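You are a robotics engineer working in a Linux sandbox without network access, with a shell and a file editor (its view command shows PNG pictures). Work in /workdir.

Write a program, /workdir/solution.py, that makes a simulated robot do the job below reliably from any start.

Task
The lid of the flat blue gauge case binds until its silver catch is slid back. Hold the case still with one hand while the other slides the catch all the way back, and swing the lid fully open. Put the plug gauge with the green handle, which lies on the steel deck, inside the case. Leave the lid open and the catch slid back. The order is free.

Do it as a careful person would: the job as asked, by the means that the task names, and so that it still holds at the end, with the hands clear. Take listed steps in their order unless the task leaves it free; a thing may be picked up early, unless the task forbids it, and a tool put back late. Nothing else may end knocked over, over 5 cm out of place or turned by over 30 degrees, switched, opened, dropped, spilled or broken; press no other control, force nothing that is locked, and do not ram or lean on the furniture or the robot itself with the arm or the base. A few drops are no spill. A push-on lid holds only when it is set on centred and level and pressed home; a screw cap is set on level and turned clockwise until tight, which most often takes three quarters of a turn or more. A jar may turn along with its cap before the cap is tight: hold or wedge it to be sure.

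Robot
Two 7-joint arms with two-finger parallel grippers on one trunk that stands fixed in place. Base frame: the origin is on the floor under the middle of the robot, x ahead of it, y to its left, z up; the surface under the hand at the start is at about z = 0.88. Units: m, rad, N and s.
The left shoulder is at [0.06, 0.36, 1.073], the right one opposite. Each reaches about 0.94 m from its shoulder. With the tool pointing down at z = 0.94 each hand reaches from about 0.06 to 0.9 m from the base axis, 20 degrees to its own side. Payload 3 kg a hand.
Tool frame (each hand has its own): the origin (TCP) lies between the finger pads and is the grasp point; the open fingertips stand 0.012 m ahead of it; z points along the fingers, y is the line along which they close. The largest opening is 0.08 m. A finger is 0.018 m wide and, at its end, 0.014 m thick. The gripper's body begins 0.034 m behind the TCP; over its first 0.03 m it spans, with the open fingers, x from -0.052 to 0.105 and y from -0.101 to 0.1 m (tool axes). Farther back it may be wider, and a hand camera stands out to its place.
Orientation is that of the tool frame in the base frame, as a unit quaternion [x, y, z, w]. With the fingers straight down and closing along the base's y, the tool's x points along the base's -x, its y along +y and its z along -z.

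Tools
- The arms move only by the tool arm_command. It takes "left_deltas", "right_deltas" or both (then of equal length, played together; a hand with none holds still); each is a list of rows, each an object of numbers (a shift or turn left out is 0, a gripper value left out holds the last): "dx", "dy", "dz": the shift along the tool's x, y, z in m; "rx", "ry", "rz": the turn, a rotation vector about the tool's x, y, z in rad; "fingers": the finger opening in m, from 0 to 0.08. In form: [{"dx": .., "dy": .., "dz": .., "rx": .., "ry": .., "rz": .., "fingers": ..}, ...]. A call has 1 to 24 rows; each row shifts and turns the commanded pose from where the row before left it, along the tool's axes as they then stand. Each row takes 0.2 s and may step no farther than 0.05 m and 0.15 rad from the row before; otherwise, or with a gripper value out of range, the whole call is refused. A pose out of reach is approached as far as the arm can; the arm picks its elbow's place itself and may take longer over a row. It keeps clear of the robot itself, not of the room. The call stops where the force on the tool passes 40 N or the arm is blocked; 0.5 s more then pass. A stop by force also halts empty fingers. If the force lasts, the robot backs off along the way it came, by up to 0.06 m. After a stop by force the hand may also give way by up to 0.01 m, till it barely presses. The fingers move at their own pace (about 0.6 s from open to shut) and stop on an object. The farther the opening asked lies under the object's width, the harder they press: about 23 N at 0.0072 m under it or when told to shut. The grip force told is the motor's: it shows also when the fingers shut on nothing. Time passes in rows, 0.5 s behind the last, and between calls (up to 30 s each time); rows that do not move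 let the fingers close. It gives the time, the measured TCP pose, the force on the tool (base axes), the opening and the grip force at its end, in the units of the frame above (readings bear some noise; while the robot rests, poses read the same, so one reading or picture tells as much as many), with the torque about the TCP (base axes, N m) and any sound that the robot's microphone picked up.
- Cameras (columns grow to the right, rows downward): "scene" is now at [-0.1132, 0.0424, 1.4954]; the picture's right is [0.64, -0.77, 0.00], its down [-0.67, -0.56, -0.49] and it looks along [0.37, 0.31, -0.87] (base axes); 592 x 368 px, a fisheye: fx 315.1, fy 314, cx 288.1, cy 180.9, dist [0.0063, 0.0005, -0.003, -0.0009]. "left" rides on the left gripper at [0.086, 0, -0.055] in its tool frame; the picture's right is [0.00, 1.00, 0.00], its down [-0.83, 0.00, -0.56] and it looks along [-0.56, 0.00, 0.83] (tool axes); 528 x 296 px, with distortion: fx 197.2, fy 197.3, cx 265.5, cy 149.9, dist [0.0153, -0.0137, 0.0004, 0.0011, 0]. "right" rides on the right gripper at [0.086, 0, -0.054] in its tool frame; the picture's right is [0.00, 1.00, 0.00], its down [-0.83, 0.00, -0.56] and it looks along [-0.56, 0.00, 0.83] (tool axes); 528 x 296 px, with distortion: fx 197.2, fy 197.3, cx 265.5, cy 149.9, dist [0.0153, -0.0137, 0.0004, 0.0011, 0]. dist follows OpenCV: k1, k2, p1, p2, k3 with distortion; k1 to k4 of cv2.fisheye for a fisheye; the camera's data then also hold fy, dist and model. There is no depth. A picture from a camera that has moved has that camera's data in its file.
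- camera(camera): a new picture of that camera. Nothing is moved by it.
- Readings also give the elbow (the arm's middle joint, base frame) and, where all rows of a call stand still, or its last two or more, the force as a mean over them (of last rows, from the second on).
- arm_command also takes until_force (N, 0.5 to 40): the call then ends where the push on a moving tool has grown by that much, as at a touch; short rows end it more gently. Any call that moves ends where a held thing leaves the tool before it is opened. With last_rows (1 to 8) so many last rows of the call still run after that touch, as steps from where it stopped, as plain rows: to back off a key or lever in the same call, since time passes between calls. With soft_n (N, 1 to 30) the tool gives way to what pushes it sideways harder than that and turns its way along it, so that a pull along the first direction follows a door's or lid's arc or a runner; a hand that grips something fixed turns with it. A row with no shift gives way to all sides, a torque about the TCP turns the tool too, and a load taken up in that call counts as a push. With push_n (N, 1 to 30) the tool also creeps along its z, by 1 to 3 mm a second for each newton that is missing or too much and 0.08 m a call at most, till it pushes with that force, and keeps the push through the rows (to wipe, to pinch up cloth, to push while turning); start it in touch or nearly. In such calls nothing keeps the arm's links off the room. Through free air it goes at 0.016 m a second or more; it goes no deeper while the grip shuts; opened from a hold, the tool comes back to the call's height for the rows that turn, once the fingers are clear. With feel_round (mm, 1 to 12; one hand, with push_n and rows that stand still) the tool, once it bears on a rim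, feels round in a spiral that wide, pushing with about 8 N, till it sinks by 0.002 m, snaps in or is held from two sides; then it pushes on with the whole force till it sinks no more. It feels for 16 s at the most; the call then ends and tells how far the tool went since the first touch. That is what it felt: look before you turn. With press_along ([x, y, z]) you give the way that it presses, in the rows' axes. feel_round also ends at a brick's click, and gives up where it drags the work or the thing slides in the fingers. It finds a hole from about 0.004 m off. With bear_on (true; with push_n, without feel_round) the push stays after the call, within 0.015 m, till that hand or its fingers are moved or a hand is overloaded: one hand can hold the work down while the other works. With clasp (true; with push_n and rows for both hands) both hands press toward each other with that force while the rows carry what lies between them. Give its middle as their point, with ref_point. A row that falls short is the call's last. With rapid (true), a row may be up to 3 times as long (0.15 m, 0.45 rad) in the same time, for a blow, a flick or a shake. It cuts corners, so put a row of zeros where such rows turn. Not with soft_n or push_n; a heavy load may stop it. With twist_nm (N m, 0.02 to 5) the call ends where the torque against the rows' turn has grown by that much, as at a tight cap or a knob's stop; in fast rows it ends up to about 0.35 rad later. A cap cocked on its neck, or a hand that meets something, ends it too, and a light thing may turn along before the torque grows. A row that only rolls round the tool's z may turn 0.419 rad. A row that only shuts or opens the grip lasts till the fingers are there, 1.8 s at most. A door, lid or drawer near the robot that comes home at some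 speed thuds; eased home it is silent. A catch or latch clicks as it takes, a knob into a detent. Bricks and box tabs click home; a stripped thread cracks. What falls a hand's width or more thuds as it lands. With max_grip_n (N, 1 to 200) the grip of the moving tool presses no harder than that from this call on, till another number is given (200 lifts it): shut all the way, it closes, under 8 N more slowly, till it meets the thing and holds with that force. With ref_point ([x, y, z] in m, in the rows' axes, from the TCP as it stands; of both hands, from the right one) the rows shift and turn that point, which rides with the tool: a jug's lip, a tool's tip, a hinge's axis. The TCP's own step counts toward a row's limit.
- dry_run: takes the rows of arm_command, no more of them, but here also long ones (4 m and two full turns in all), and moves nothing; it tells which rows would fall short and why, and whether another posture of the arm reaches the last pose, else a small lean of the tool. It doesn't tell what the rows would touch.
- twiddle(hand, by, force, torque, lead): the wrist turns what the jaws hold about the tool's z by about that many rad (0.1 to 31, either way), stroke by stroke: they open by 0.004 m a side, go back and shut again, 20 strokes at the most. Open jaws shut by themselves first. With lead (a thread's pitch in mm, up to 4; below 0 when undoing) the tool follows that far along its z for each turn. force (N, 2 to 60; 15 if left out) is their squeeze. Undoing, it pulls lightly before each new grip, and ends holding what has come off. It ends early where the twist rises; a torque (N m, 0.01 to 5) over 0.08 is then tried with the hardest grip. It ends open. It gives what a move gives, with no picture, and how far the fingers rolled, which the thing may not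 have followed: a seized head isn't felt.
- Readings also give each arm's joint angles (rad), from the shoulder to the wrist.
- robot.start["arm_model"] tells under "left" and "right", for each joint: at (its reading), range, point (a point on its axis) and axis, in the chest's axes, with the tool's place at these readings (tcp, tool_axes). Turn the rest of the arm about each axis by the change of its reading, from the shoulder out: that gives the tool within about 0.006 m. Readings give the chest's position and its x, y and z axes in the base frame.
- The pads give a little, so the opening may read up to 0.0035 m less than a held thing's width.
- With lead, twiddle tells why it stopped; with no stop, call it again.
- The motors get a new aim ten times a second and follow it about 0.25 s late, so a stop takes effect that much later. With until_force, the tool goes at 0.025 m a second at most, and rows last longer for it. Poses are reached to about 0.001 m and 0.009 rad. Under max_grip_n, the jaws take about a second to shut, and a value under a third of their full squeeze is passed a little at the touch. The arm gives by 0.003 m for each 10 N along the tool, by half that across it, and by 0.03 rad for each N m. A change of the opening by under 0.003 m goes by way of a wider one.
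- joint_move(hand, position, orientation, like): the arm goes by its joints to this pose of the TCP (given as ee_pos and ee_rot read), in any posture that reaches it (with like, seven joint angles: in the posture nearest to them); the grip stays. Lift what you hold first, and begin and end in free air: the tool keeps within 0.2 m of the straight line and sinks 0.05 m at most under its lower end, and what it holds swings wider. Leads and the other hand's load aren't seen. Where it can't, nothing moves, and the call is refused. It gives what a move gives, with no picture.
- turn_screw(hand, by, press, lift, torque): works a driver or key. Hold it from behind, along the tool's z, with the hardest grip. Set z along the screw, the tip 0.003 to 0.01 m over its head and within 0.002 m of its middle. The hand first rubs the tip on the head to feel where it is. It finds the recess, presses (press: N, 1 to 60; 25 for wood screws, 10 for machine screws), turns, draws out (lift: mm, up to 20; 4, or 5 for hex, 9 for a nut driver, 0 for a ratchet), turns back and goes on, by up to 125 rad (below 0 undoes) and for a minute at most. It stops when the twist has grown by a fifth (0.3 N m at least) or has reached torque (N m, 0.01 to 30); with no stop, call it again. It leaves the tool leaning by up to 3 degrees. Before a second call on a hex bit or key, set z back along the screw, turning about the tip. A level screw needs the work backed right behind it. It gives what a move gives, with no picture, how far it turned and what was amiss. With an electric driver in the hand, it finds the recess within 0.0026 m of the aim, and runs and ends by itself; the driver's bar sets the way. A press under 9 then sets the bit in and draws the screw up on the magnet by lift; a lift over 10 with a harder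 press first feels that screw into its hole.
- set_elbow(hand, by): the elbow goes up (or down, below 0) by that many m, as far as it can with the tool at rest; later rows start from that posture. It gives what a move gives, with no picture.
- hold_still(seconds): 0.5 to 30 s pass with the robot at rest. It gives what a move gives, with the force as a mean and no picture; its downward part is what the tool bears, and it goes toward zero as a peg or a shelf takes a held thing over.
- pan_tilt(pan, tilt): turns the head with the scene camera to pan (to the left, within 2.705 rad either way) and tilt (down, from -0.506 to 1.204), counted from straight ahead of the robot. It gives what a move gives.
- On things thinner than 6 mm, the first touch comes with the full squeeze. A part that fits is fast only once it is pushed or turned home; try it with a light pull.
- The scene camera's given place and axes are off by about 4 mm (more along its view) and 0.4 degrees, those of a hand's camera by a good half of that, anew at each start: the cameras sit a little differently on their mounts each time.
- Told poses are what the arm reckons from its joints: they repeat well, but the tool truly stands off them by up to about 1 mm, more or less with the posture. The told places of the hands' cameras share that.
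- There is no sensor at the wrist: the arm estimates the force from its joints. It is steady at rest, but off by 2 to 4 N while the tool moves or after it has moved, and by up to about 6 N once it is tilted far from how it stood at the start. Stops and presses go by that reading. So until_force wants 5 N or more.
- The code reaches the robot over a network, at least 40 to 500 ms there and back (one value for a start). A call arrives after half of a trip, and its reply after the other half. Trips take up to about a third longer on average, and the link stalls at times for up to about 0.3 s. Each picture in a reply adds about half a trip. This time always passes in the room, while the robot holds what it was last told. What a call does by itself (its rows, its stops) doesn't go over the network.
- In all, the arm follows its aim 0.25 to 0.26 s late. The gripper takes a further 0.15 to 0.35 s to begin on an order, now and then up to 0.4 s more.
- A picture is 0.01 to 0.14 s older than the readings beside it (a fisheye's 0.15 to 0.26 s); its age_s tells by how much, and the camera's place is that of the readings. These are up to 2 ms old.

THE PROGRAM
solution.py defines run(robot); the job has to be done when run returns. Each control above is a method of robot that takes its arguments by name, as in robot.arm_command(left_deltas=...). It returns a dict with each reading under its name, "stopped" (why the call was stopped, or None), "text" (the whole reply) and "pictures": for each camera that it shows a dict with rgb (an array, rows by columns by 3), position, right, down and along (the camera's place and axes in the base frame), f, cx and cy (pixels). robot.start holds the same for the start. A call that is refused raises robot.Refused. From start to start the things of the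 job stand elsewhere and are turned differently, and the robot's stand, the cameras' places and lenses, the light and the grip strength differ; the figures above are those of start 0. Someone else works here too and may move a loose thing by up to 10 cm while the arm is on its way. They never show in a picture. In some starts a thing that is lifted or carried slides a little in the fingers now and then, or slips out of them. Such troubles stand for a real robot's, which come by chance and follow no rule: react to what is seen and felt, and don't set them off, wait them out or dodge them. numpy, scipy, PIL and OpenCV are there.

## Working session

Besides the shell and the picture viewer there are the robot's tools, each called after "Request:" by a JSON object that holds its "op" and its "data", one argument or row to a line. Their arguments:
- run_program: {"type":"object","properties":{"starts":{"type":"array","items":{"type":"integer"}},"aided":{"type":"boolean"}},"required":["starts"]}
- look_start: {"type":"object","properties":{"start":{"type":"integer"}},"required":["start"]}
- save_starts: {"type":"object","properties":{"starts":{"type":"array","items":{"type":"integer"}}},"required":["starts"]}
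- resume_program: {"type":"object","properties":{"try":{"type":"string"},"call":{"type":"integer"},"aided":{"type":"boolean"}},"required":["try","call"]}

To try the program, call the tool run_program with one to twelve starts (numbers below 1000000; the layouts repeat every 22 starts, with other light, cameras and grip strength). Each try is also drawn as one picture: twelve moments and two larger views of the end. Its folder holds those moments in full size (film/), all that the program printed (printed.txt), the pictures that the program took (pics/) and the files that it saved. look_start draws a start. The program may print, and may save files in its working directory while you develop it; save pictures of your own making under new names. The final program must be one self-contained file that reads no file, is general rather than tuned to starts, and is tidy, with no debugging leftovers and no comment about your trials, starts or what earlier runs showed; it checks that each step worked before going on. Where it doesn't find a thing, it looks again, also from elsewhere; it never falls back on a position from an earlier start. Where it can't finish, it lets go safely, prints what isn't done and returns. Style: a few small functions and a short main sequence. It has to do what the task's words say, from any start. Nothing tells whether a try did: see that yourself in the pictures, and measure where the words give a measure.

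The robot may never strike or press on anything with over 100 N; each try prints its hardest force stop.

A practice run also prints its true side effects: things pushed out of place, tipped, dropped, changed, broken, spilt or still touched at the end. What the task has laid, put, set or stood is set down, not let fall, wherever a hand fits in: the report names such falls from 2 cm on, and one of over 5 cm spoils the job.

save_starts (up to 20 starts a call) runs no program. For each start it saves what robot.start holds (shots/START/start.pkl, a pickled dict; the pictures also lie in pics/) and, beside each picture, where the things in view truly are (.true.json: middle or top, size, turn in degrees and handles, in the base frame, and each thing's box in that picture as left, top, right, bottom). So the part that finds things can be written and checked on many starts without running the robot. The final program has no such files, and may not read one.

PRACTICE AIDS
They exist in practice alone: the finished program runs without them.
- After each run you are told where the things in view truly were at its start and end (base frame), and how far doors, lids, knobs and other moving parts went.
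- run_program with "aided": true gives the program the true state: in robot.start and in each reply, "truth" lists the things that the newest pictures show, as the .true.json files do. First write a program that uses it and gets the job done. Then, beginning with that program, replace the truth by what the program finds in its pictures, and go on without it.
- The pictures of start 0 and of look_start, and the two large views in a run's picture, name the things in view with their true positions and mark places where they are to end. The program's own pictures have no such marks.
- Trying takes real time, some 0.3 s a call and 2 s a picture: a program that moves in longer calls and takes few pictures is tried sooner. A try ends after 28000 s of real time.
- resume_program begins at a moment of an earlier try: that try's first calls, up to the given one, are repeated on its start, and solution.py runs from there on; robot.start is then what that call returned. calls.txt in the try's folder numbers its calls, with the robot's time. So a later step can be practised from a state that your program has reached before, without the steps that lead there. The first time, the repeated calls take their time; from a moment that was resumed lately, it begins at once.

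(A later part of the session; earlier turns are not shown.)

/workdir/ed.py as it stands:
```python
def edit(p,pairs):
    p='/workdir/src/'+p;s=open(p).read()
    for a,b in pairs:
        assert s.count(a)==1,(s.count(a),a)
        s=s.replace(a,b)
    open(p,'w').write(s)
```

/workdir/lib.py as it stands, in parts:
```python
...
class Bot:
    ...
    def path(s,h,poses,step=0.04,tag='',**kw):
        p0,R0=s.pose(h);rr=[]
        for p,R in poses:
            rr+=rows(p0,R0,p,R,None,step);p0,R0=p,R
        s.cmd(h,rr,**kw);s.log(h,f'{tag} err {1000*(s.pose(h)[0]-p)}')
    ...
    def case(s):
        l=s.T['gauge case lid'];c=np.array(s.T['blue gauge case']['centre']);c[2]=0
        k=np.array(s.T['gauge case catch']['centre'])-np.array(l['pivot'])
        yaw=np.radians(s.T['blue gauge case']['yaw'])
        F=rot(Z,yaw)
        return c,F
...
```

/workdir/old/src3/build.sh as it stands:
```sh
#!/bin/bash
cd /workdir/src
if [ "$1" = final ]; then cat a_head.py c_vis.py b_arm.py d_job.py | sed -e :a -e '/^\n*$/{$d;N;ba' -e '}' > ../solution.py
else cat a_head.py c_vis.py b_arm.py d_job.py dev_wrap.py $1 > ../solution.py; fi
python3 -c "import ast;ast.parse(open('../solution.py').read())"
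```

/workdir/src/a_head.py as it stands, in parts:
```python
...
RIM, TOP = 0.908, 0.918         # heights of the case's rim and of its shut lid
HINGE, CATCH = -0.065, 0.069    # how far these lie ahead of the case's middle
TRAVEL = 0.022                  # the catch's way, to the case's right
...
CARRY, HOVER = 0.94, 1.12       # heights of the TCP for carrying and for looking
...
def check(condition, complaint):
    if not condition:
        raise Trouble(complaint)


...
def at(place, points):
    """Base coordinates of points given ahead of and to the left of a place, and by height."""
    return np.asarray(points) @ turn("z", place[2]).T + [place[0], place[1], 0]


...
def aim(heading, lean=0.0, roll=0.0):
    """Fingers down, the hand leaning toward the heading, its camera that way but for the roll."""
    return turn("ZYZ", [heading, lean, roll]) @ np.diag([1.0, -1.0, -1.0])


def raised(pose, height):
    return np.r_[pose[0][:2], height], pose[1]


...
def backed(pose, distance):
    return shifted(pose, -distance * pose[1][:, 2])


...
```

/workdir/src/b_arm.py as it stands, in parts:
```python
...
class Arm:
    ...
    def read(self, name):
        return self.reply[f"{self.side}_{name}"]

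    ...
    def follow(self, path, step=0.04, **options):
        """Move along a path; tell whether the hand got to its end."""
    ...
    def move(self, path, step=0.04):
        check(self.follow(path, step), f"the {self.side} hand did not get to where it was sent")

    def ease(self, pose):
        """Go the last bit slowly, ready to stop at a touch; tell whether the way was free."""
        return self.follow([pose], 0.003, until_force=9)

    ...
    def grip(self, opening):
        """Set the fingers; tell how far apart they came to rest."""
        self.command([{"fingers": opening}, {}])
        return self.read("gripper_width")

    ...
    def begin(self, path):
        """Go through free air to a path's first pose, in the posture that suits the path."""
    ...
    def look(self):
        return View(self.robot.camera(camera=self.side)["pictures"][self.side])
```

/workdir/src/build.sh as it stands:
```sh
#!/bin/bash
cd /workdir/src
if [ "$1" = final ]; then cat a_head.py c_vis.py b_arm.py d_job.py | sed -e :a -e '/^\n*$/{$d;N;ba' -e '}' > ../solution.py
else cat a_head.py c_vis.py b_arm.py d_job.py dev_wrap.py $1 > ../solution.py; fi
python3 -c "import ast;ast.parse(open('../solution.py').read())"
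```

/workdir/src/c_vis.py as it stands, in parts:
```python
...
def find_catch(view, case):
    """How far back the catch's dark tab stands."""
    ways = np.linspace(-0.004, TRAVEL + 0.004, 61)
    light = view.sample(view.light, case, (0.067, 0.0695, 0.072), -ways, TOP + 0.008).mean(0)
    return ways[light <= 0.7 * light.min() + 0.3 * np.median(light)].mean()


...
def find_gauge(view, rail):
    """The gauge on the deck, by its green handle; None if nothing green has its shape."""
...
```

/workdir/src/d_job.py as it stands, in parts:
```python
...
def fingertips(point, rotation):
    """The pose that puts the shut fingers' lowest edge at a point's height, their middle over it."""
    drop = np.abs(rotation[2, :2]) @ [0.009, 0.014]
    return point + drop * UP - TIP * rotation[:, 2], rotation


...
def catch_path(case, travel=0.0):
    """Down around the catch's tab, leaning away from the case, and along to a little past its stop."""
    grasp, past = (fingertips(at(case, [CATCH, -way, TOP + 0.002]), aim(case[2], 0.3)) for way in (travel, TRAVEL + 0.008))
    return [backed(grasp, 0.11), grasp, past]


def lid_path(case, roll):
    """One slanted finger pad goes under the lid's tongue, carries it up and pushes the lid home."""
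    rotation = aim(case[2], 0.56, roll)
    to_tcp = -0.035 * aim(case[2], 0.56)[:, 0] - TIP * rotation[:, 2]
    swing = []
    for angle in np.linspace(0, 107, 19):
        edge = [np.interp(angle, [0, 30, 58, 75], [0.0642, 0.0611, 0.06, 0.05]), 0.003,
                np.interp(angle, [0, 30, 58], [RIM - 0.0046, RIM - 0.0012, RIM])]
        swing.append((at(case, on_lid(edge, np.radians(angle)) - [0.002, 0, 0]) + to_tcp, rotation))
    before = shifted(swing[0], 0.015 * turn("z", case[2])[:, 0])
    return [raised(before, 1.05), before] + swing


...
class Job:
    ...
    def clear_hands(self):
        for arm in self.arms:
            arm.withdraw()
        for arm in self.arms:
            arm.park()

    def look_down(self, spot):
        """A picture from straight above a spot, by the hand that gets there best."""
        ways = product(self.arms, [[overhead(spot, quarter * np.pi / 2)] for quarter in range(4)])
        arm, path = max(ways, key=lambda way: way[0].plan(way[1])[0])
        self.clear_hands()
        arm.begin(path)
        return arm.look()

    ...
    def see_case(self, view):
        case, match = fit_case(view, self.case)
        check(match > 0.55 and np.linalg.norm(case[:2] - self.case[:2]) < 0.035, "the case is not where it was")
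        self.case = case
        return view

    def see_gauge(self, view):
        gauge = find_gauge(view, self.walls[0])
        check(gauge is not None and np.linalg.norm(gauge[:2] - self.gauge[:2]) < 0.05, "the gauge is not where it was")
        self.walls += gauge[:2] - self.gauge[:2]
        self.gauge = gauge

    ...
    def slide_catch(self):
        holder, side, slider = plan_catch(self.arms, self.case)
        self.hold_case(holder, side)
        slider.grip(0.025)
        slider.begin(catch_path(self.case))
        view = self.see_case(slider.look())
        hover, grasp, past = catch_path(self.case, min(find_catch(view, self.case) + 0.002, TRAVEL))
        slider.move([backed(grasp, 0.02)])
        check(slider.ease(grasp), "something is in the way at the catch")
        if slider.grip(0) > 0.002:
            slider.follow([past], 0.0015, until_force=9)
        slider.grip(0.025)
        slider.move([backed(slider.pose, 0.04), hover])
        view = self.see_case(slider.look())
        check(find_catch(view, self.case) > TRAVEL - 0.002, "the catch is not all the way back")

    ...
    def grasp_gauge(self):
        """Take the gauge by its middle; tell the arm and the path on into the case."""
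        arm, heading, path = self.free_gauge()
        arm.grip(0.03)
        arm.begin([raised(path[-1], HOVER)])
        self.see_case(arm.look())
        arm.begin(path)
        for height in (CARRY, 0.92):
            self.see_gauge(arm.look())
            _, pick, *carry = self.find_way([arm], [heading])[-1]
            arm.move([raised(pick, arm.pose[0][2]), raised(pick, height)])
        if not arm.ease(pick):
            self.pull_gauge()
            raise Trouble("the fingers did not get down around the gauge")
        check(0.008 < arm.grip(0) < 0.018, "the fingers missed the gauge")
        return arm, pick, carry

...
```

```bash
cd /workdir && cat > tc.py <<'EOF'
import re,glob,sys
import numpy as np
for f in sorted(glob.glob('runs/0*/log.txt')):
    if f[5:8]<sys.argv[1]: continue
    L=open(f).read().split('\n')
    P=[(i,l) for i,l in enumerate(L) if 'PIC' in l and 'slide_catch' in l and 'case [' in l and 'catch 0' in l.replace('catch -0','catch 0')]
    S=[(i,l) for i,l in enumerate(L) if re.search(r'arm_c . slide_catch \[',l)]
    if not S: continue
    i,s=S[-1]
    try:
        b=[l for j,l in P if j<i][-1];a=[l for j,l in P if j>i][0]
    except IndexError: continue
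    g=lambda l:np.array(eval(re.search(r'case (\[.*?\]) (\S+)',l).expand(r'\1+[\2]')))
    pos=lambda l:np.array(eval(re.search(r'(\[.*?\])',l).group(1)))
    print(f[5:-8],'catch',re.search(r'catch (\S+) lid',a).group(1) if 'lid' in a else a[-40:],'case moved',(1000*np.linalg.norm((g(a)-g(b))[:2])).round(1),(g(a)-g(b))[3],'hand',(1000*np.linalg.norm(pos(s)-pos(L[i-1]))).round(1),s[s.index('F ['):][:75])
EOF
python3 tc.py 016
```

```text
017_start20 catch 0.0 case moved 1.0 0.0 hand 8.3 F [-7.7, 5.9, 18.9] w 0.0 28.2 q [0.6, 0.4, 0.1, 1.9, 0.6, 1.0, -2.9] 
018_start0 catch -0.0 case moved 0.0 0.0 hand 4.2 F [-6.2, 0.3, 18.7] w 0.0 18.4 q [0.4, 0.0, -0.0, 2.5, 0.8, 0.8, -2.2] 
018_start10 catch 0.0 case moved 0.0 0.0 hand 8.0 F [-6.0, -0.8, 16.8] w 0.0 30.8 q [0.7, -0.0, -0.1, 2.6, 1.1, 0.4, -1.0] 
018_start11 catch 0.0 case moved 0.0 0.0 hand 8.2 F [-5.4, -3.7, 17.1] w 0.0 34.0 q [0.4, 0.5, 0.1, 1.7, 0.4, 1.3, -1.6] 
018_start12 catch -0.0 case moved 1.4 0.0 hand 7.3 F [-6.5, 3.3, 16.5] w 0.0 32.6 q [-0.3, -0.1, -0.1, 2.6, 0.6, 1.0, -3.2] 
018_start15 catch 0.0 case moved 1.0 0.0 hand 7.1 F [-3.5, 3.7, 16.9] w 0.0 26.9 q [0.7, 0.8, 0.2, 1.4, 0.5, 0.8, -2.2] 
018_start2 catch 0.0 case moved 0.0 0.0 hand 7.2 F [-5.4, 1.4, 17.1] w 0.0 28.7 q [0.6, 0.5, 0.2, 1.8, 0.6, 0.8, -2.6] 
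018_start3 catch 0.0 case moved 1.0 0.0 hand 9.0 F [-5.2, -1.2, 17.6] w 0.0 18.1 q [0.3, 0.3, 0.1, 2.1, 0.5, 1.2, -1.6] 
018_start4 catch -0.0 case moved 1.0 1.0 hand 7.8 F [-7.1, 0.8, 18.1] w 0.0 23.7 q [0.2, 0.2, 0.1, 2.3, 0.8, 0.8, -2.8] 
018_start5 catch 0.0 case moved 0.0 0.0 hand 3.9 F [-6.0, -1.5, 16.8] w 0.0 25.3 q [0.3, 0.2, 0.2, 2.3, 0.7, 0.8, -2.1] 
018_start6 catch 0.0 case moved 1.0 0.0 hand 3.5 F [-4.3, -0.5, 18.0] w 0.0 26.5 q [0.1, 0.3, 0.0, 2.1, 0.6, 1.1, -2.3] 
018_start7 catch 0.0 case moved 1.0 0.0 hand 8.3 F [-4.7, 3.3, 17.6] w 0.0 32.2 q [0.4, 0.7, 0.1, 1.4, 0.5, 1.2, -2.8] 
018_start9 catch 0.0 case moved 0.0 0.0 hand 3.9 F [-5.5, 0.7, 17.4] w 0.0 19.9 q [0.2, 0.0, -0.0, 2.5, 0.7, 1.0, -2.3] 
019_start1 catch 0.022 case moved 2.0 -1.0 hand 21.2 F [-3.5, 3.2, 0.0] w 0.0051 42.8 STOP stopped in row 18 (right hand): the f
019_start8 catch 0.022 case moved 1.4 -1.0 hand 20.8 F [3.1, 0.6, 0.5] w 0.005 30.2 STOP stopped in row 18 (right hand): the for
020_start13 catch 0.022 case moved 3.0 -1.0 hand 23.0 F [-1.6, 7.2, -1.5] w 0.0051 25.9 
020_start14 catch 0.0219 case moved 1.0 0.0 hand 23.8 F [-6.0, 4.4, 3.0] w 0.0049 24.2 
020_start16 catch 0.022 case moved 5.4 -2.0 hand 23.4 F [-1.2, 6.4, -1.2] w 0.0051 32.0 
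020_start17 catch 0.022 case moved 1.4 -1.0 hand 22.4 F [2.2, -1.5, 0.3] w 0.0049 39.6 STOP stopped in row 17 (right hand): the f
020_start18 catch 0.022 case moved 2.2 -2.0 hand 23.9 F [-0.7, -0.8, 2.5] w 0.0056 22.1 STOP stopped in row 17 (left hand): the f
020_start19 catch 0.022 case moved 1.4 -1.0 hand 22.6 F [4.5, 4.1, 0.7] w 0.0046 41.1 
020_start21 catch 0.022 case moved 2.8 -1.0 hand 24.3 F [-3.0, 4.0, -1.9] w 0.0048 40.7 
023_start0 catch 0.022 case moved 0.0 0.0 hand 22.3 F [2.8, 2.4, 1.0] w 0.005 22.9 STOP stopped in row 19 (right hand): the for
023_start1 catch 0.0216 case moved 3.0 -1.0 hand 21.5 F [-1.8, 0.8, -0.4] w 0.0051 43.3 STOP stopped in row 18 (right hand): the 
023_start12 catch 0.022 case moved 0.0 0.0 hand 21.9 F [0.4, -6.1, 2.0] w 0.0052 41.7 STOP stopped in row 19 (left hand): the fo
023_start13 catch 0.0218 case moved 3.0 -1.0 hand 23.5 F [-2.0, 1.6, -1.3] w 0.0051 26.1 STOP stopped in row 19 (right hand): the 
023_start15 catch 0.0211 case moved 1.0 0.0 hand 19.2 F [0.3, -0.5, 0.6] w 0.0048 35.4 STOP stopped in row 16 (right hand): the f
023_start17 catch 0.022 case moved 1.0 0.0 hand 19.7 F [2.3, -1.4, 1.0] w 0.0049 40.4 STOP stopped in row 16 (right hand): the f
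023_start18 catch 0.0211 case moved 3.0 -1.0 hand 22.9 F [0.3, 1.2, 0.6] w 0.0052 22.5 STOP stopped in row 19 (left hand): the for
023_start2 catch 0.0207 case moved 1.4 -2.0 hand 22.4 F [-4.3, -1.1, -0.4] w 0.0047 41.9 STOP stopped in row 19 (right hand): the
023_start3 catch 0.0211 case moved 3.6 -1.0 hand 21.0 F [0.7, 0.4, -1.1] w 0.0053 22.6 STOP stopped in row 19 (left hand): the fo
023_start5 catch 0.022 case moved 4.1 -1.0 hand 25.3 F [-5.0, -5.9, -0.9] w 0.0049 32.3 
023_start8 catch 0.022 case moved 1.0 0.0 hand 19.2 F [1.9, 0.3, 3.6] w 0.0053 29.7 STOP stopped in row 17 (right hand): the fo
023_start9 catch 0.0217 case moved 1.4 0.0 hand 21.7 F [-0.7, 0.5, 0.8] w 0.0051 27.0 STOP stopped in row 18 (left hand): the fo
```

```bash
cd /workdir && cat runs/023_start3/calls.txt | head -24 | cut -c1-200; grep -n "open_lid\|fit_case" runs/023_start9/log.txt | cut -c1-200 | head -60
```

```text
1 2.9 s joint_move
2 4.8 s joint_move
3 6.2 s pan_tilt
4 6.3 s camera
5 8.6 s arm_command
6 11.5 s joint_move
7 11.6 s camera
8 12.8 s arm_command
9 12.9 s camera
10 13.9 s arm_command
11 15.6 s arm_command
12 17.4 s arm_command
13 19.0 s arm_command
14 21.8 s joint_move
15 21.9 s camera
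16 24.1 s arm_command
17 26.1 s arm_command
18 27.7 s arm_command
19 32.1 s arm_command
20 33.5 s arm_command
21 34.9 s arm_command
22 35.0 s camera
23 36.5 s arm_command
24 37.7 s arm_command
13:#   fit_case ([0.4594, -0.193, 114.3, 0.0], 0.97) 0.1s
16:#   fit_case ([0.4598, -0.1923, 113.7, 0.0], 0.85) 0.1s
23:#   fit_case ([0.4613, -0.1929, 114.2, 0.0], 0.9) 0.1s
32:#   fit_case ([0.4622, -0.1932, 114.4, 0.0], 0.88) 0.1s
52:32 62.1 arm_c r open_lid/grip [0.3395, -0.5501, 1.2201] F [0.0, 0.0, 2.3] w 0.0702 0.0 
53:33 65.1 joint r open_lid/begin [0.4305, -0.1346, 1.0496] F [2.0, -0.8, 1.5] w 0.0702 0.0 
54:34 PIC 7 right open_lid case [0.461, -0.19, 0.894] 114.0 0 catch 0.0217 lid -0.0 green [0.424, 0.15, 0.887] 256.0 0
55:#   fit_case ([0.4598, -0.1921, 113.8, 0.0], 0.97) 0.1s
56:35 66.9 arm_c r open_lid/move [0.4351, -0.1449, 0.975] F [1.7, 0.6, 1.8] w 0.0702 0.0 
57:36 PIC 8 right open_lid case [0.461, -0.19, 0.894] 114.0 0 catch 0.0217 lid -0.0 green [0.424, 0.15, 0.887] 256.0 0
58:#   fit_case ([0.4599, -0.1915, 113.7, 0.0], 0.97) 0.1s
59:37 68.7 arm_c r open_lid/move [0.4361, -0.1428, 0.944] F [-0.2, 0.2, 0.7] w 0.0702 0.0 
60:38 70.3 arm_c r open_lid/ease [0.4358, -0.143, 0.9326] F [0.2, 0.7, 0.6] w 0.0702 0.1 
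61:39 71.9 arm_c r open_lid/move [0.4413, -0.1575, 0.9326] F [0.3, 0.4, -0.7] w 0.0702 0.2 
62:40 76.4 arm_c r open_lid/move [0.5055, -0.3059, 1.0475] F [0.4, 0.0, 1.0] w 0.0702 0.0 
63:41 78.0 arm_c r open_lid/move [0.503, -0.2955, 1.0462] F [0.0, 0.4, 1.4] w 0.0702 0.0 
64:42 79.2 arm_c r open_lid/move [0.4867, -0.2609, 1.1062] F [-1.0, -1.7, 0.9] w 0.0702 0.0 
65:43 PIC 9 right open_lid case [0.469, -0.207, 0.894] 114.0 0 catch 0.0217 lid 98.9 green [0.424, 0.15, 0.887] 256.0 0
66:#   fit_case ([0.4665, -0.209, 114.0, 98.5], 0.87) 0.1s
67:open_lid: the lid is not fully open
75:47 87.1 arm_c r open_lid/grip [0.3398, -0.5501, 1.22] F [0.6, 0.8, 1.2] w 0.0702 0.1 
76:48 90.1 joint r open_lid/begin [0.4319, -0.1442, 1.0496] F [1.0, -1.1, 1.8] w 0.0702 0.0 
77:49 PIC 11 right open_lid case [0.469, -0.207, 0.894] 114.0 0 catch 0.0217 lid 98.9 green [0.424, 0.15, 0.887] 256.0 0
78:#   fit_case ([0.467, -0.2099, 114.4, 105.0], 0.92) 0.1s
79:50 92.0 arm_c r open_lid/move [0.4421, -0.1617, 0.9754] F [0.8, 0.7, 2.1] w 0.0702 0.1 
80:51 PIC 12 right open_lid case [0.469, -0.207, 0.894] 114.0 0 catch 0.0217 lid 98.9 green [0.424, 0.15, 0.887] 256.0 0
81:#   fit_case ([0.4668, -0.2092, 114.4, 105.0], 0.91) 0.1s
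82:52 93.7 arm_c r open_lid/move [0.4425, -0.1613, 0.9448] F [2.1, 0.1, 0.2] w 0.0702 0.0 
83:53 95.5 arm_c r open_lid/ease [0.4415, -0.1608, 0.9315] F [1.7, -0.3, 1.3] w 0.0702 0.2 
84:54 97.1 arm_c r open_lid/move [0.4481, -0.175, 0.9323] F [1.0, 0.8, 0.2] w 0.0702 0.4 
85:55 101.5 arm_c r open_lid/move [0.5157, -0.3224, 1.0483] F [0.2, 2.5, 3.7] w 0.0702 0.2 
86:56 103.1 arm_c r open_lid/move [0.5102, -0.3129, 1.0458] F [1.2, 0.5, 0.8] w 0.0702 0.2 
87:57 104.5 arm_c r open_lid/move [0.4945, -0.278, 1.1061] F [1.9, -0.4, 0.7] w 0.0702 0.1 
88:58 PIC 13 right open_lid case [0.47, -0.212, 0.894] 115.0 0 catch 0.0217 lid 105.0 green [0.424, 0.15, 0.887] 256.0 0
89:#   fit_case ([0.468, -0.2128, 114.4, 104.7], 0.86) 0.2s
101:#   fit_case ([0.4674, -0.2128, 115.2, 105.0], 0.93) 0.1s
124:#   fit_case ([0.4678, -0.2096, 115.1, 105.0], 0.9) 0.1s
```

```bash
cd /workdir && cat > tl.py <<'EOF'
import re,glob,sys
import numpy as np
for f in sorted(glob.glob('runs/0*/log.txt'),key=lambda f:(int(f[14:-8].rstrip('_abcdefg')or 0)%22,f)):
    if f[5:8]<sys.argv[1]: continue
    L=open(f).read().split('\n')
    P=[(l,L[i+1]) for i,l in enumerate(L) if 'PIC' in l and 'open_lid' in l and 'case [' in l and ' lid ' in l]
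    if len(P)<3: continue
    g=lambda l:np.array(eval(re.search(r'case (\[.*?\]) (\S+)',l).expand(r'\1+[\2]')))
    b,a=g(P[1][0]),g(P[2][0])
    try: e=np.array(eval(re.search(r'(\[.*?\])',P[1][1]).group(1)))
    except Exception: continue
    h=np.radians(b[3]);u=np.array([np.cos(h),np.sin(h)])
    print(f[5:-8],'lid',re.search(r' lid (\S+)',P[2][0]).group(1),'case moved',round(1000*(a-b)[:2]@u,1),'turn',(a-b)[3],'est err along',round(1000*(e[:2]-b[:2])@u,1))
EOF
python3 tl.py 018
```

```text
018_start0 lid 105.0 case moved -6.3 turn 0.0 est err along 54.0
022_start0 lid 104.7 case moved -6.3 turn 0.0 est err along 0.4
023_start0 lid 104.5 case moved -7.3 turn 0.0 est err along -0.1
019_start1 lid 105.0 case moved -4.0 turn 1.0 est err along 4.8
023_start1 lid 104.5 case moved -12.2 turn 0.0 est err along -3.3
018_start2 lid 105.0 case moved -7.3 turn 0.0 est err along 52.8
022_start2 lid 104.5 case moved -9.2 turn 0.0 est err along -2.2
023_start2 lid 105.0 case moved -7.3 turn 0.0 est err along -0.8
018_start3 lid 105.0 case moved -8.2 turn 0.0 est err along 52.5
022_start3 lid 104.9 case moved -9.0 turn 0.0 est err along -2.6
023_start3 lid 104.9 case moved -9.0 turn 0.0 est err along -1.9
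018_start4 lid 105.0 case moved -8.6 turn 0.0 est err along 53.2
022_start4 lid 105.0 case moved -9.2 turn 1.0 est err along -0.9
018_start5 lid 105.0 case moved -7.6 turn 0.0 est err along 54.1
022_start5 lid 104.9 case moved -6.7 turn 0.0 est err along 0.4
023_start5 lid 104.6 case moved -7.6 turn 0.0 est err along -0.5
018_start6 lid 105.0 case moved -8.1 turn 0.0 est err along 53.4
022_start6 lid 104.7 case moved -9.4 turn 1.0 est err along -1.4
018_start7 lid 105.0 case moved -8.0 turn 0.0 est err along 51.9
022_start7 lid 105.0 case moved -9.0 turn 0.0 est err along -1.2
019_start8 lid 105.0 case moved -12.8 turn 1.0 est err along -2.9
023_start8 lid 105.0 case moved -9.2 turn 0.0 est err along -1.6
018_start9 lid 105.0 case moved -6.3 turn 0.0 est err along 52.9
022_start9 lid 104.9 case moved -7.6 turn 0.0 est err along -1.3
023_start9 lid 98.9 case moved -18.8 turn 0.0 est err along -0.9
018_start10 lid 105.0 case moved -5.8 turn 0.0 est err along 52.9
022_start10 lid 105.0 case moved -8.6 turn 0.0 est err along -2.0
018_start11 lid 105.0 case moved -6.0 turn 0.0 est err along 52.5
022_start11 lid 104.8 case moved -7.0 turn 0.0 est err along 0.3
018_start12 lid 105.0 case moved -9.2 turn 0.0 est err along 52.6
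022_start12 lid 104.6 case moved -5.7 turn 1.0 est err along 1.7
023_start12 lid 104.9 case moved -7.1 turn 1.0 est err along 1.0
020_start13 lid 105.0 case moved -10.0 turn 0.0 est err along -3.4
021_start13 lid 105.0 case moved -10.0 turn 0.0 est err along -3.3
022_start13 lid 105.0 case moved -9.0 turn 0.0 est err along -2.8
023_start13 lid 105.0 case moved -10.0 turn 0.0 est err along -3.2
020_start14 lid 105.0 case moved -11.0 turn 0.0 est err along -3.9
021_start14 lid 105.0 case moved -13.0 turn 0.0 est err along -4.1
018_start15 lid 105.0 case moved -6.7 turn 0.0 est err along 54.0
023_start15 lid 104.8 case moved -8.0 turn 0.0 est err along -1.0
020_start16 lid 105.0 case moved -9.1 turn 0.0 est err along 1.1
020_start17 lid 105.0 case moved -4.1 turn 0.0 est err along 5.2
021_start17 lid 105.0 case moved -9.8 turn 0.0 est err along -1.4
023_start17 lid 104.7 case moved -8.5 turn 0.0 est err along -1.3
020_start18 lid 105.0 case moved -10.0 turn 0.0 est err along -1.0
023_start18 lid 105.0 case moved -5.0 turn 0.0 est err along -0.3
020_start19 lid -0.0 case moved 0.0 turn 0.0 est err along 8.0
021_start19 lid 105.0 case moved -9.0 turn 0.0 est err along -0.7
020_start21 lid 105.0 case moved -9.2 turn 0.0 est err along -0.7
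```

```bash
cd /workdir && for s in 3 17; do echo == $s; sed -n '/stow_gauge/,$p' runs/023_start$s/log.txt | head -48 | cut -c1-230; done
```

```text
== 3
47 73.8 arm_c l stow_gauge/carry_gauge/grasp_gauge/grip [0.3401, 0.5499, 1.22] F [1.1, 0.5, -1.1] w 0.0302 0.1 
48 76.9 joint l stow_gauge/carry_gauge/grasp_gauge/begin [0.4486, -0.0925, 1.1195] F [2.1, 2.6, -2.4] w 0.0302 0.1 
49 PIC 11 left stow_gauge/carry_gauge/grasp_gauge case [0.466, -0.071, 0.894] 100.0 0 catch 0.0211 lid 104.9 green [0.484, 0.082, 0.887] 215.0 0
#   fit_case ([0.4677, -0.0701, 100.0, 105.0], 0.91) 0.1s
50 79.6 joint l stow_gauge/carry_gauge/grasp_gauge/begin [0.5041, 0.082, 1.1201] F [0.4, 2.6, -1.8] w 0.0302 0.0 
51 PIC 12 left stow_gauge/carry_gauge/grasp_gauge case [0.466, -0.071, 0.894] 100.0 0 catch 0.0211 lid 104.9 green [0.484, 0.082, 0.887] 215.0 0
#   find_gauge [0.4848, 0.0835, -142.4] 0.1s
#   plan_carry ('left', 216, [[0.485, 0.083, 0.94], [0.396, 0.049, 0.94], [0.43, -0.087, 0.94]]) 0.1s
52 81.8 arm_c l stow_gauge/carry_gauge/grasp_gauge/move [0.4841, 0.0836, 0.9396] F [-1.1, 1.8, -0.1] w 0.0302 0.1 
53 PIC 13 left stow_gauge/carry_gauge/grasp_gauge case [0.466, -0.071, 0.894] 100.0 0 catch 0.0211 lid 104.9 green [0.432, 0.089, 0.886] 209.0 30
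#   find_gauge [0.4679, 0.0888, -147.9] 0.1s
#   plan_carry ('left', 216, [[0.468, 0.089, 0.94], [0.396, 0.049, 0.94], [0.43, -0.087, 0.94]]) 0.1s
54 83.1 arm_c l stow_gauge/carry_gauge/grasp_gauge/move [0.4683, 0.0889, 0.9205] F [0.9, 1.0, 0.9] w 0.0302 0.0 
55 85.4 arm_c l stow_gauge/carry_gauge/grasp_gauge/ease [0.4683, 0.0884, 0.9052] F [1.3, 0.5, 0.9] w 0.0302 0.1 STOP stopped in row 8 (left hand): the force on the tool changed by as much as was asked; the c
56 86.6 arm_c l stow_gauge/carry_gauge/grasp_gauge/pull_gauge/inspect/look_down/clear_hands/withdraw [0.4684, 0.0896, 1.0049] F [2.3, 1.4, -3.3] w 0.0302 0.1 
57 88.0 arm_c l stow_gauge/carry_gauge/grasp_gauge/pull_gauge/inspect/look_down/clear_hands/withdraw [0.4687, 0.0902, 1.1207] F [1.1, 1.2, -2.2] w 0.0302 0.0 
58 90.7 joint l stow_gauge/carry_gauge/grasp_gauge/pull_gauge/inspect/look_down/clear_hands/park/begin [0.3403, 0.5506, 1.2198] F [3.1, 1.8, -2.0] w 0.0302 0.1 
59 93.7 joint l stow_gauge/carry_gauge/grasp_gauge/pull_gauge/inspect/look_down/begin [0.4783, 0.0417, 1.1233] F [0.8, 3.6, -0.3] w 0.0302 0.1 
60 PIC 14 left stow_gauge/carry_gauge/grasp_gauge/pull_gauge/inspect/look_down case [0.466, -0.071, 0.894] 100.0 0 catch 0.0211 lid 104.9 green [0.428, 0.089, 0.886] 209.0 30
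#   find_gauge [0.4293, 0.0907, -150.7] 0.1s
#   plan_pull ('right', [0.49, -0.87, 0.0], [0.44, 0.097, 0.908], [-0.026, 0.015, 0.0]) 0.0s
61 96.7 joint l stow_gauge/carry_gauge/grasp_gauge/pull_gauge/clear_hands/park/begin [0.3398, 0.55, 1.2201] F [2.4, 0.5, -2.8] w 0.0302 0.0 
62 98.3 arm_c r stow_gauge/carry_gauge/grasp_gauge/pull_gauge/grip [0.3399, -0.5502, 1.22] F [0.2, 0.0, -1.5] w 0.0 17.7 
63 101.4 joint r stow_gauge/carry_gauge/grasp_gauge/pull_gauge/begin [0.44, 0.0972, 1.1205] F [-0.5, 0.4, -0.3] w 0.0 18.2 
64 103.0 arm_c r stow_gauge/carry_gauge/grasp_gauge/pull_gauge/move [0.4404, 0.0958, 0.948] F [0.8, 0.1, -1.5] w 0.0 18.4 
65 106.4 arm_c r stow_gauge/carry_gauge/grasp_gauge/pull_gauge/ease [0.4403, 0.0973, 0.9067] F [0.6, -0.4, -0.6] w 0.0 18.6 
66 107.6 arm_c r stow_gauge/carry_gauge/grasp_gauge/pull_gauge [0.4406, 0.0979, 0.9052] F [-0.5, -2.1, 9.1] w 0.0 18.0 
67 109.6 arm_c r stow_gauge/carry_gauge/grasp_gauge/pull_gauge [0.4138, 0.1131, 0.9053] F [-0.4, -1.0, 8.1] w 0.0 18.1 
stow_gauge: the fingers did not get down around the gauge
68 110.8 arm_c r survey/clear_hands/withdraw [0.4139, 0.1123, 1.0009] F [1.3, 0.2, -0.8] w 0.0 18.2 
69 112.1 arm_c r survey/clear_hands/withdraw [0.4144, 0.1122, 1.1197] F [0.1, 0.1, -1.1] w 0.0 18.4 
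70 115.2 joint r survey/clear_hands/park/begin [0.3397, -0.5504, 1.2198] F [0.8, 0.2, -0.7] w 0.0 17.8 
71 116.3 pan_t r survey/views [0.3399, -0.55, 1.2197] F [0.5, 0.1, -0.4] w 0.0 18.6 
72 PIC 15 scene survey/views case [0.466, -0.071, 0.894] 100.0 0 catch 0.0211 lid 104.9 green [0.401, 0.104, 0.886] 209.0 30
#   find_rail 0.607 0.0s
#   find_panel 0.5787 0.0s
#   find_case [0.4856, -0.0755, 99.6, 105.0] 0.9s
#   find_gauge [0.4183, 0.1039, -152.6] 0.1s
#   plan_carry ('left', 207, [[0.418, 0.104, 0.94], [0.448, -0.092, 0.94]]) 0.2s
73 118.8 arm_c l stow_gauge/carry_gauge/grasp_gauge/grip [0.3402, 0.5502, 1.2197] F [1.9, 1.5, -2.0] w 0.0302 0.1 
74 121.9 joint l stow_gauge/carry_gauge/grasp_gauge/begin [0.4483, -0.092, 1.1205] F [2.6, 3.0, 0.2] w 0.0302 0.0 
75 PIC 16 left stow_gauge/carry_gauge/grasp_gauge case [0.466, -0.071, 0.894] 100.0 0 catch 0.0211 lid 104.9 green [0.401, 0.104, 0.886] 209.0 30
#   fit_case ([0.4676, -0.0705, 99.9, 105.0], 0.91) 0.2s
76 124.8 joint l stow_gauge/carry_gauge/grasp_gauge/begin [0.4189, 0.1042, 1.1203] F [1.2, 2.7, -2.2] w 0.0302 0.1 
77 PIC 17 left stow_gauge/carry_gauge/grasp_gauge case [0.466, -0.071, 0.894] 100.0 0 catch 0.0211 lid 104.9 green [0.401, 0.104, 0.886] 209.0 30
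#   find_gauge [0.3998, 0.106, -151.0] 0.1s
#   plan_carry ('left', 207, [[0.4, 0.106, 0.94], [0.43, -0.087, 0.94]]) 0.1s
78 127.0 arm_c l stow_gauge/carry_gauge/grasp_gauge/move [0.3992, 0.1069, 0.939] F [0.7, 2.8, 1.5] w 0.0302 0.1 
== 17
47 81.4 arm_c l stow_gauge/carry_gauge/grasp_gauge/grip [0.3401, 0.5503, 1.2205] F [0.6, -0.4, 0.7] w 0.03 0.0 
48 84.8 joint l stow_gauge/carry_gauge/grasp_gauge/begin [0.4645, -0.0779, 1.12] F [-1.2, 1.6, 1.2] w 0.03 0.1 
49 PIC 11 left stow_gauge/carry_gauge/grasp_gauge case [0.464, -0.121, 0.894] -159.0 0 catch 0.022 lid 104.7 green [0.49, 0.192, 0.887] 134.0 0
#   fit_case ([0.4624, -0.1233, -158.6, 105.0], 0.92) 0.1s
50 87.6 joint l stow_gauge/carry_gauge/grasp_gauge/begin [0.4924, 0.1954, 1.1198] F [0.1, 0.7, -0.3] w 0.03 0.0 
51 PIC 12 left stow_gauge/carry_gauge/grasp_gauge case [0.464, -0.121, 0.894] -159.0 0 catch 0.022 lid 104.7 green [0.49, 0.192, 0.887] 134.0 0
#   find_gauge [0.4883, 0.1913, 133.9] 0.1s
#   plan_carry ('left', 138, [[0.488, 0.191, 0.94], [0.382, -0.001, 0.94], [0.457, -0.082, 0.94]]) 0.1s
52 90.0 arm_c l stow_gauge/carry_gauge/grasp_gauge/move [0.4879, 0.1908, 0.9404] F [-1.0, 0.0, 1.3] w 0.03 0.1 
53 PIC 13 left stow_gauge/carry_gauge/grasp_gauge case [0.464, -0.121, 0.894] -159.0 0 catch 0.022 lid 104.7 green [0.534, 0.234, 0.886] 120.0 30
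#   find_gauge [0.5245, 0.2285, 123.5] 0.0s
#   plan_carry ('left', 138, [[0.524, 0.229, 0.94], [0.55, 0.065, 0.94], [0.382, -0.001, 0.94], [0.457, -0.082, 0.94]]) 0.2s
54 92.0 arm_c l stow_gauge/carry_gauge/grasp_gauge/move [0.5242, 0.2287, 0.9201] F [-0.9, 1.2, 1.3] w 0.03 0.1 
55 94.3 arm_c l stow_gauge/carry_gauge/grasp_gauge/ease [0.5254, 0.2281, 0.9052] F [0.1, -0.6, 1.6] w 0.03 0.3 STOP stopped in row 8 (left hand): the force on the tool changed by as much as was asked; the c
56 95.6 arm_c l stow_gauge/carry_gauge/grasp_gauge/pull_gauge/inspect/look_down/clear_hands/withdraw [0.5239, 0.2282, 1.0048] F [0.1, 1.2, 1.2] w 0.03 0.1 
57 97.0 arm_c l stow_gauge/carry_gauge/grasp_gauge/pull_gauge/inspect/look_down/clear_hands/withdraw [0.5244, 0.2287, 1.1197] F [0.1, 0.1, -0.9] w 0.03 0.0 
58 99.5 joint l stow_gauge/carry_gauge/grasp_gauge/pull_gauge/inspect/look_down/clear_hands/park/begin [0.3398, 0.5502, 1.2201] F [0.2, 0.2, 0.4] w 0.03 0.0 
59 102.3 joint l stow_gauge/carry_gauge/grasp_gauge/pull_gauge/inspect/look_down/begin [0.5315, 0.1641, 1.1228] F [-1.0, -0.2, 0.8] w 0.03 0.0 
60 PIC 14 left stow_gauge/carry_gauge/grasp_gauge/pull_gauge/inspect/look_down case [0.464, -0.121, 0.894] -159.0 0 catch 0.022 lid 104.7 green [0.551, 0.249, 0.886] 117.0 30
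#   find_gauge [0.549, 0.252, 116.6] 0.1s
#   plan_pull ('left', [-0.89, -0.45, 0.0], [0.555, 0.241, 0.908], [0.0, -0.015, 0.0]) 0.0s
61 105.5 joint l stow_gauge/carry_gauge/grasp_gauge/pull_gauge/clear_hands/park/begin [0.3401, 0.5503, 1.22] F [-0.5, 1.8, 0.9] w 0.03 0.1 
62 107.0 arm_c l stow_gauge/carry_gauge/grasp_gauge/pull_gauge/grip [0.3403, 0.5501, 1.22] F [-0.1, 0.9, 1.0] w 0.0 30.9 
63 110.0 joint l stow_gauge/carry_gauge/grasp_gauge/pull_gauge/begin [0.5543, 0.2418, 1.1197] F [1.0, -0.2, -0.2] w 0.0 31.2 
64 112.5 arm_c l stow_gauge/carry_gauge/grasp_gauge/pull_gauge/move [0.5554, 0.2396, 0.9484] F [-1.0, 1.0, 0.4] w 0.0 31.1 
65 116.0 arm_c l stow_gauge/carry_gauge/grasp_gauge/pull_gauge/ease [0.5557, 0.241, 0.9084] F [-1.0, 0.3, 0.9] w 0.0 31.2 
66 117.3 arm_c l stow_gauge/carry_gauge/grasp_gauge/pull_gauge [0.5559, 0.241, 0.9051] F [-1.3, 1.6, 8.7] w 0.0 30.9 
67 118.8 arm_c l stow_gauge/carry_gauge/grasp_gauge/pull_gauge [0.5558, 0.226, 0.9051] F [-0.3, 2.5, 8.1] w 0.0 31.5 
stow_gauge: the fingers did not get down around the gauge
68 120.2 arm_c l survey/clear_hands/withdraw [0.5549, 0.2268, 1.0015] F [0.1, 0.2, -0.4] w 0.0 29.9 
69 121.6 arm_c l survey/clear_hands/withdraw [0.5548, 0.2267, 1.1199] F [-0.3, 0.4, 0.4] w 0.0 31.1 
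70 123.8 joint l survey/clear_hands/park/begin [0.339, 0.5499, 1.2208] F [-0.6, 0.0, 0.3] w 0.0 31.5 
71 125.1 pan_t r survey/views [0.3405, -0.5499, 1.2192] F [0.6, 0.4, -0.1] w 0.025 0.0 
72 PIC 15 scene survey/views case [0.464, -0.121, 0.894] -159.0 0 catch 0.022 lid 104.7 green [0.55, 0.234, 0.886] 117.0 30
#   find_rail 0.641 0.0s
#   find_panel 0.5778 0.0s
#   find_case [0.4708, -0.1188, -157.4, 105.0] 0.8s
#   find_gauge [0.5524, 0.2391, 119.0] 0.1s
#   plan_carry ('left', 119, [[0.552, 0.239, 0.94], [0.388, 0.002, 0.94], [0.465, -0.078, 0.94]]) 0.2s
73 128.1 arm_c l stow_gauge/carry_gauge/grasp_gauge/grip [0.3405, 0.5499, 1.2207] F [-0.9, -0.1, 0.3] w 0.03 0.0 
74 131.4 joint l stow_gauge/carry_gauge/grasp_gauge/begin [0.4646, -0.0782, 1.1206] F [0.0, 0.2, 0.2] w 0.03 0.0 
75 PIC 16 left stow_gauge/carry_gauge/grasp_gauge case [0.464, -0.121, 0.894] -159.0 0 catch 0.022 lid 104.7 green [0.55, 0.234, 0.886] 117.0 30
#   fit_case ([0.4627, -0.123, -158.5, 105.0], 0.92) 0.1s
76 134.8 joint l stow_gauge/carry_gauge/grasp_gauge/begin [0.5529, 0.239, 1.1204] F [-1.2, 0.8, 0.7] w 0.03 0.0 
77 PIC 17 left stow_gauge/carry_gauge/grasp_gauge case [0.464, -0.121, 0.894] -159.0 0 catch 0.022 lid 104.7 green [0.55, 0.234, 0.886] 117.0 30
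#   find_gauge [0.5482, 0.2344, 116.4] 0.1s
#   plan_carry ('left', 119, [[0.548, 0.234, 0.94], [0.382, -0.001, 0.94], [0.457, -0.082, 0.94]]) 0.1s
78 137.3 arm_c l stow_gauge/carry_gauge/grasp_gauge/move [0.5487, 0.235, 0.9401] F [-0.4, 0.9, 0.7] w 0.03 0.0 
```

```bash
cd /workdir && cat > te.py <<'EOF'
import re,glob,sys,collections
import numpy as np
np.set_printoptions(precision=1,suppress=True,linewidth=170)
D=collections.defaultdict(list);G=[]
for f in sorted(glob.glob('runs/0*/log.txt')):
    if f[5:8]<sys.argv[1]: continue
    L=open(f).read().split('\n');last=None
    for i,l in enumerate(L):
        if ' PIC ' not in l: continue
        who=l.split()[4].split('/')[-1]+('' if 'lid 0.0' in l or 'lid -0.0' in l else '+open')
        for m in L[i+1:i+3]:
            if not m.startswith('#'):break
            if 'fit_case' in m and 'case [' in l:
                t=np.array(eval(re.search(r'case (\[.*?\]) (\S+)',l).expand(r'\1+[\2]')));e=np.array(eval(re.search(r'(\[.*?\])',m).group(1)))
                D[who].append([1000*np.linalg.norm(e[:2]-t[:2]),abs((e[2]-t[3]+180)%360-180),float(m.split(',')[-1].split(')')[0])])
            if 'find_gauge' in m and 'grasp_gauge' in who and 'None' not in m:
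                e=np.array(eval(re.search(r'(\[.*?\])',m).group(1)))
                if last is not None and i-last[0]<6: G.append(1000*np.linalg.norm(e[:2]-last[1][:2]))
                last=(i,e)
for k,v in D.items():
    v=np.array(v);print(k,len(v),'pos',np.quantile(v[:,0],[.5,.9,1]),'yaw',np.quantile(v[:,1],[.5,.9,1]),'match min',v[:,2].min())
print(np.sort(G))
EOF
python3 te.py 021
```

```text
hold_case 56 pos [2.2 3.7 6.3] yaw [0.5 1.  1.1] match min 0.81
slide_catch 56 pos [3.3 5.4 6.8] yaw [0.4 0.8 1.1] match min 0.85
open_lid 56 pos [2.3 3.7 4.6] yaw [0.2 0.7 1. ] match min 0.94
open_lid+open 31 pos [2.5 3.5 4. ] yaw [0.3 0.5 0.7] match min 0.84
grasp_gauge+open 35 pos [2.5 3.8 4.7] yaw [0.2 0.7 0.7] match min 0.86
look_down+open 80 pos [2.5 3.9 4.6] yaw [0.4 0.7 1. ] match min 0.83
look_down 1 pos [3.6 3.6 3.6] yaw [0.4 0.4 0.4] match min 0.97
[ 0.5  0.7  0.8  1.   1.1  1.4  1.6  1.6  1.7  1.7  1.8  1.9  2.   2.1  2.1  2.3  2.4  2.5  2.5  2.6  2.7  2.7  2.8  3.1  3.2  3.5  4.   4.2  4.3  4.4  4.7  5.9 17.7
 51.9 56. ]
```

```bash
cd /workdir && cat > e2.py <<'EOF'
from ed import edit
edit('d_job.py',[
('''    """Down around the catch's tab, leaning away from the case, and along to a little past its stop."""
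    grasp, past = (fingertips(at(case, [CATCH, -way, TOP + 0.002]), aim(case[2], 0.3)) for way in (travel, TRAVEL + 0.008))
    return [backed(grasp, 0.11), grasp, past]
''','''    """Parted fingers astride the catch's tab, leaning away from the case, push it to a little past its stop."""
    astride, past = (fingertips(at(case, [CATCH, -way, TOP + 0.002]), aim(case[2], 0.3))
                     for way in (travel, TRAVEL + 0.017))
    return [backed(astride, 0.11), astride, past]
'''),
('''        hover, grasp, past = catch_path(self.case, min(find_catch(view, self.case) + 0.002, TRAVEL))
        slider.move([backed(grasp, 0.02)])
        check(slider.ease(grasp), "something is in the way at the catch")
        if slider.grip(0) > 0.002:
            slider.follow([past], 0.0015, until_force=9)
        slider.grip(0.025)
''','''        hover, astride, past = catch_path(self.case, find_catch(view, self.case))
        slider.move([backed(astride, 0.02)])
        check(slider.ease(astride), "something is in the way at the catch")
        slider.follow([past], 0.0019, until_force=9)
        slider.grip(0.04)
'''),
("[0, 30, 58, 75], [0.0642, 0.0611, 0.06, 0.05]","[0, 30, 58, 75, 107], [0.0642, 0.0611, 0.06, 0.052, 0.045]"),
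('''    def see_gauge(self, view):
        gauge = find_gauge(view, self.walls[0])
        check(gauge is not None and np.linalg.norm(gauge[:2] - self.gauge[:2]) < 0.05, "the gauge is not where it was")
''','''    def see_gauge(self, view, within=0.05):
        gauge = find_gauge(view, self.walls[0])
        check(gauge is not None and np.linalg.norm(gauge[:2] - self.gauge[:2]) < within, "the gauge has moved")
'''),
('''        arm.grip(0.03)
        arm.begin([raised(path[-1], HOVER)])
        self.see_case(arm.look())
        arm.begin(path)
        for height in (CARRY, 0.92):
            self.see_gauge(arm.look())
''','''        self.see_case(self.look_down(self.case))
        self.clear_hands()
        arm.grip(0.03)
        arm.begin(path)
        for height, within in ((CARRY, 0.05), (0.92, 0.01)):
            self.see_gauge(arm.look(), within)
'''),
])
EOF
python3 e2.py && src/build.sh
```

```text
(no output)
```

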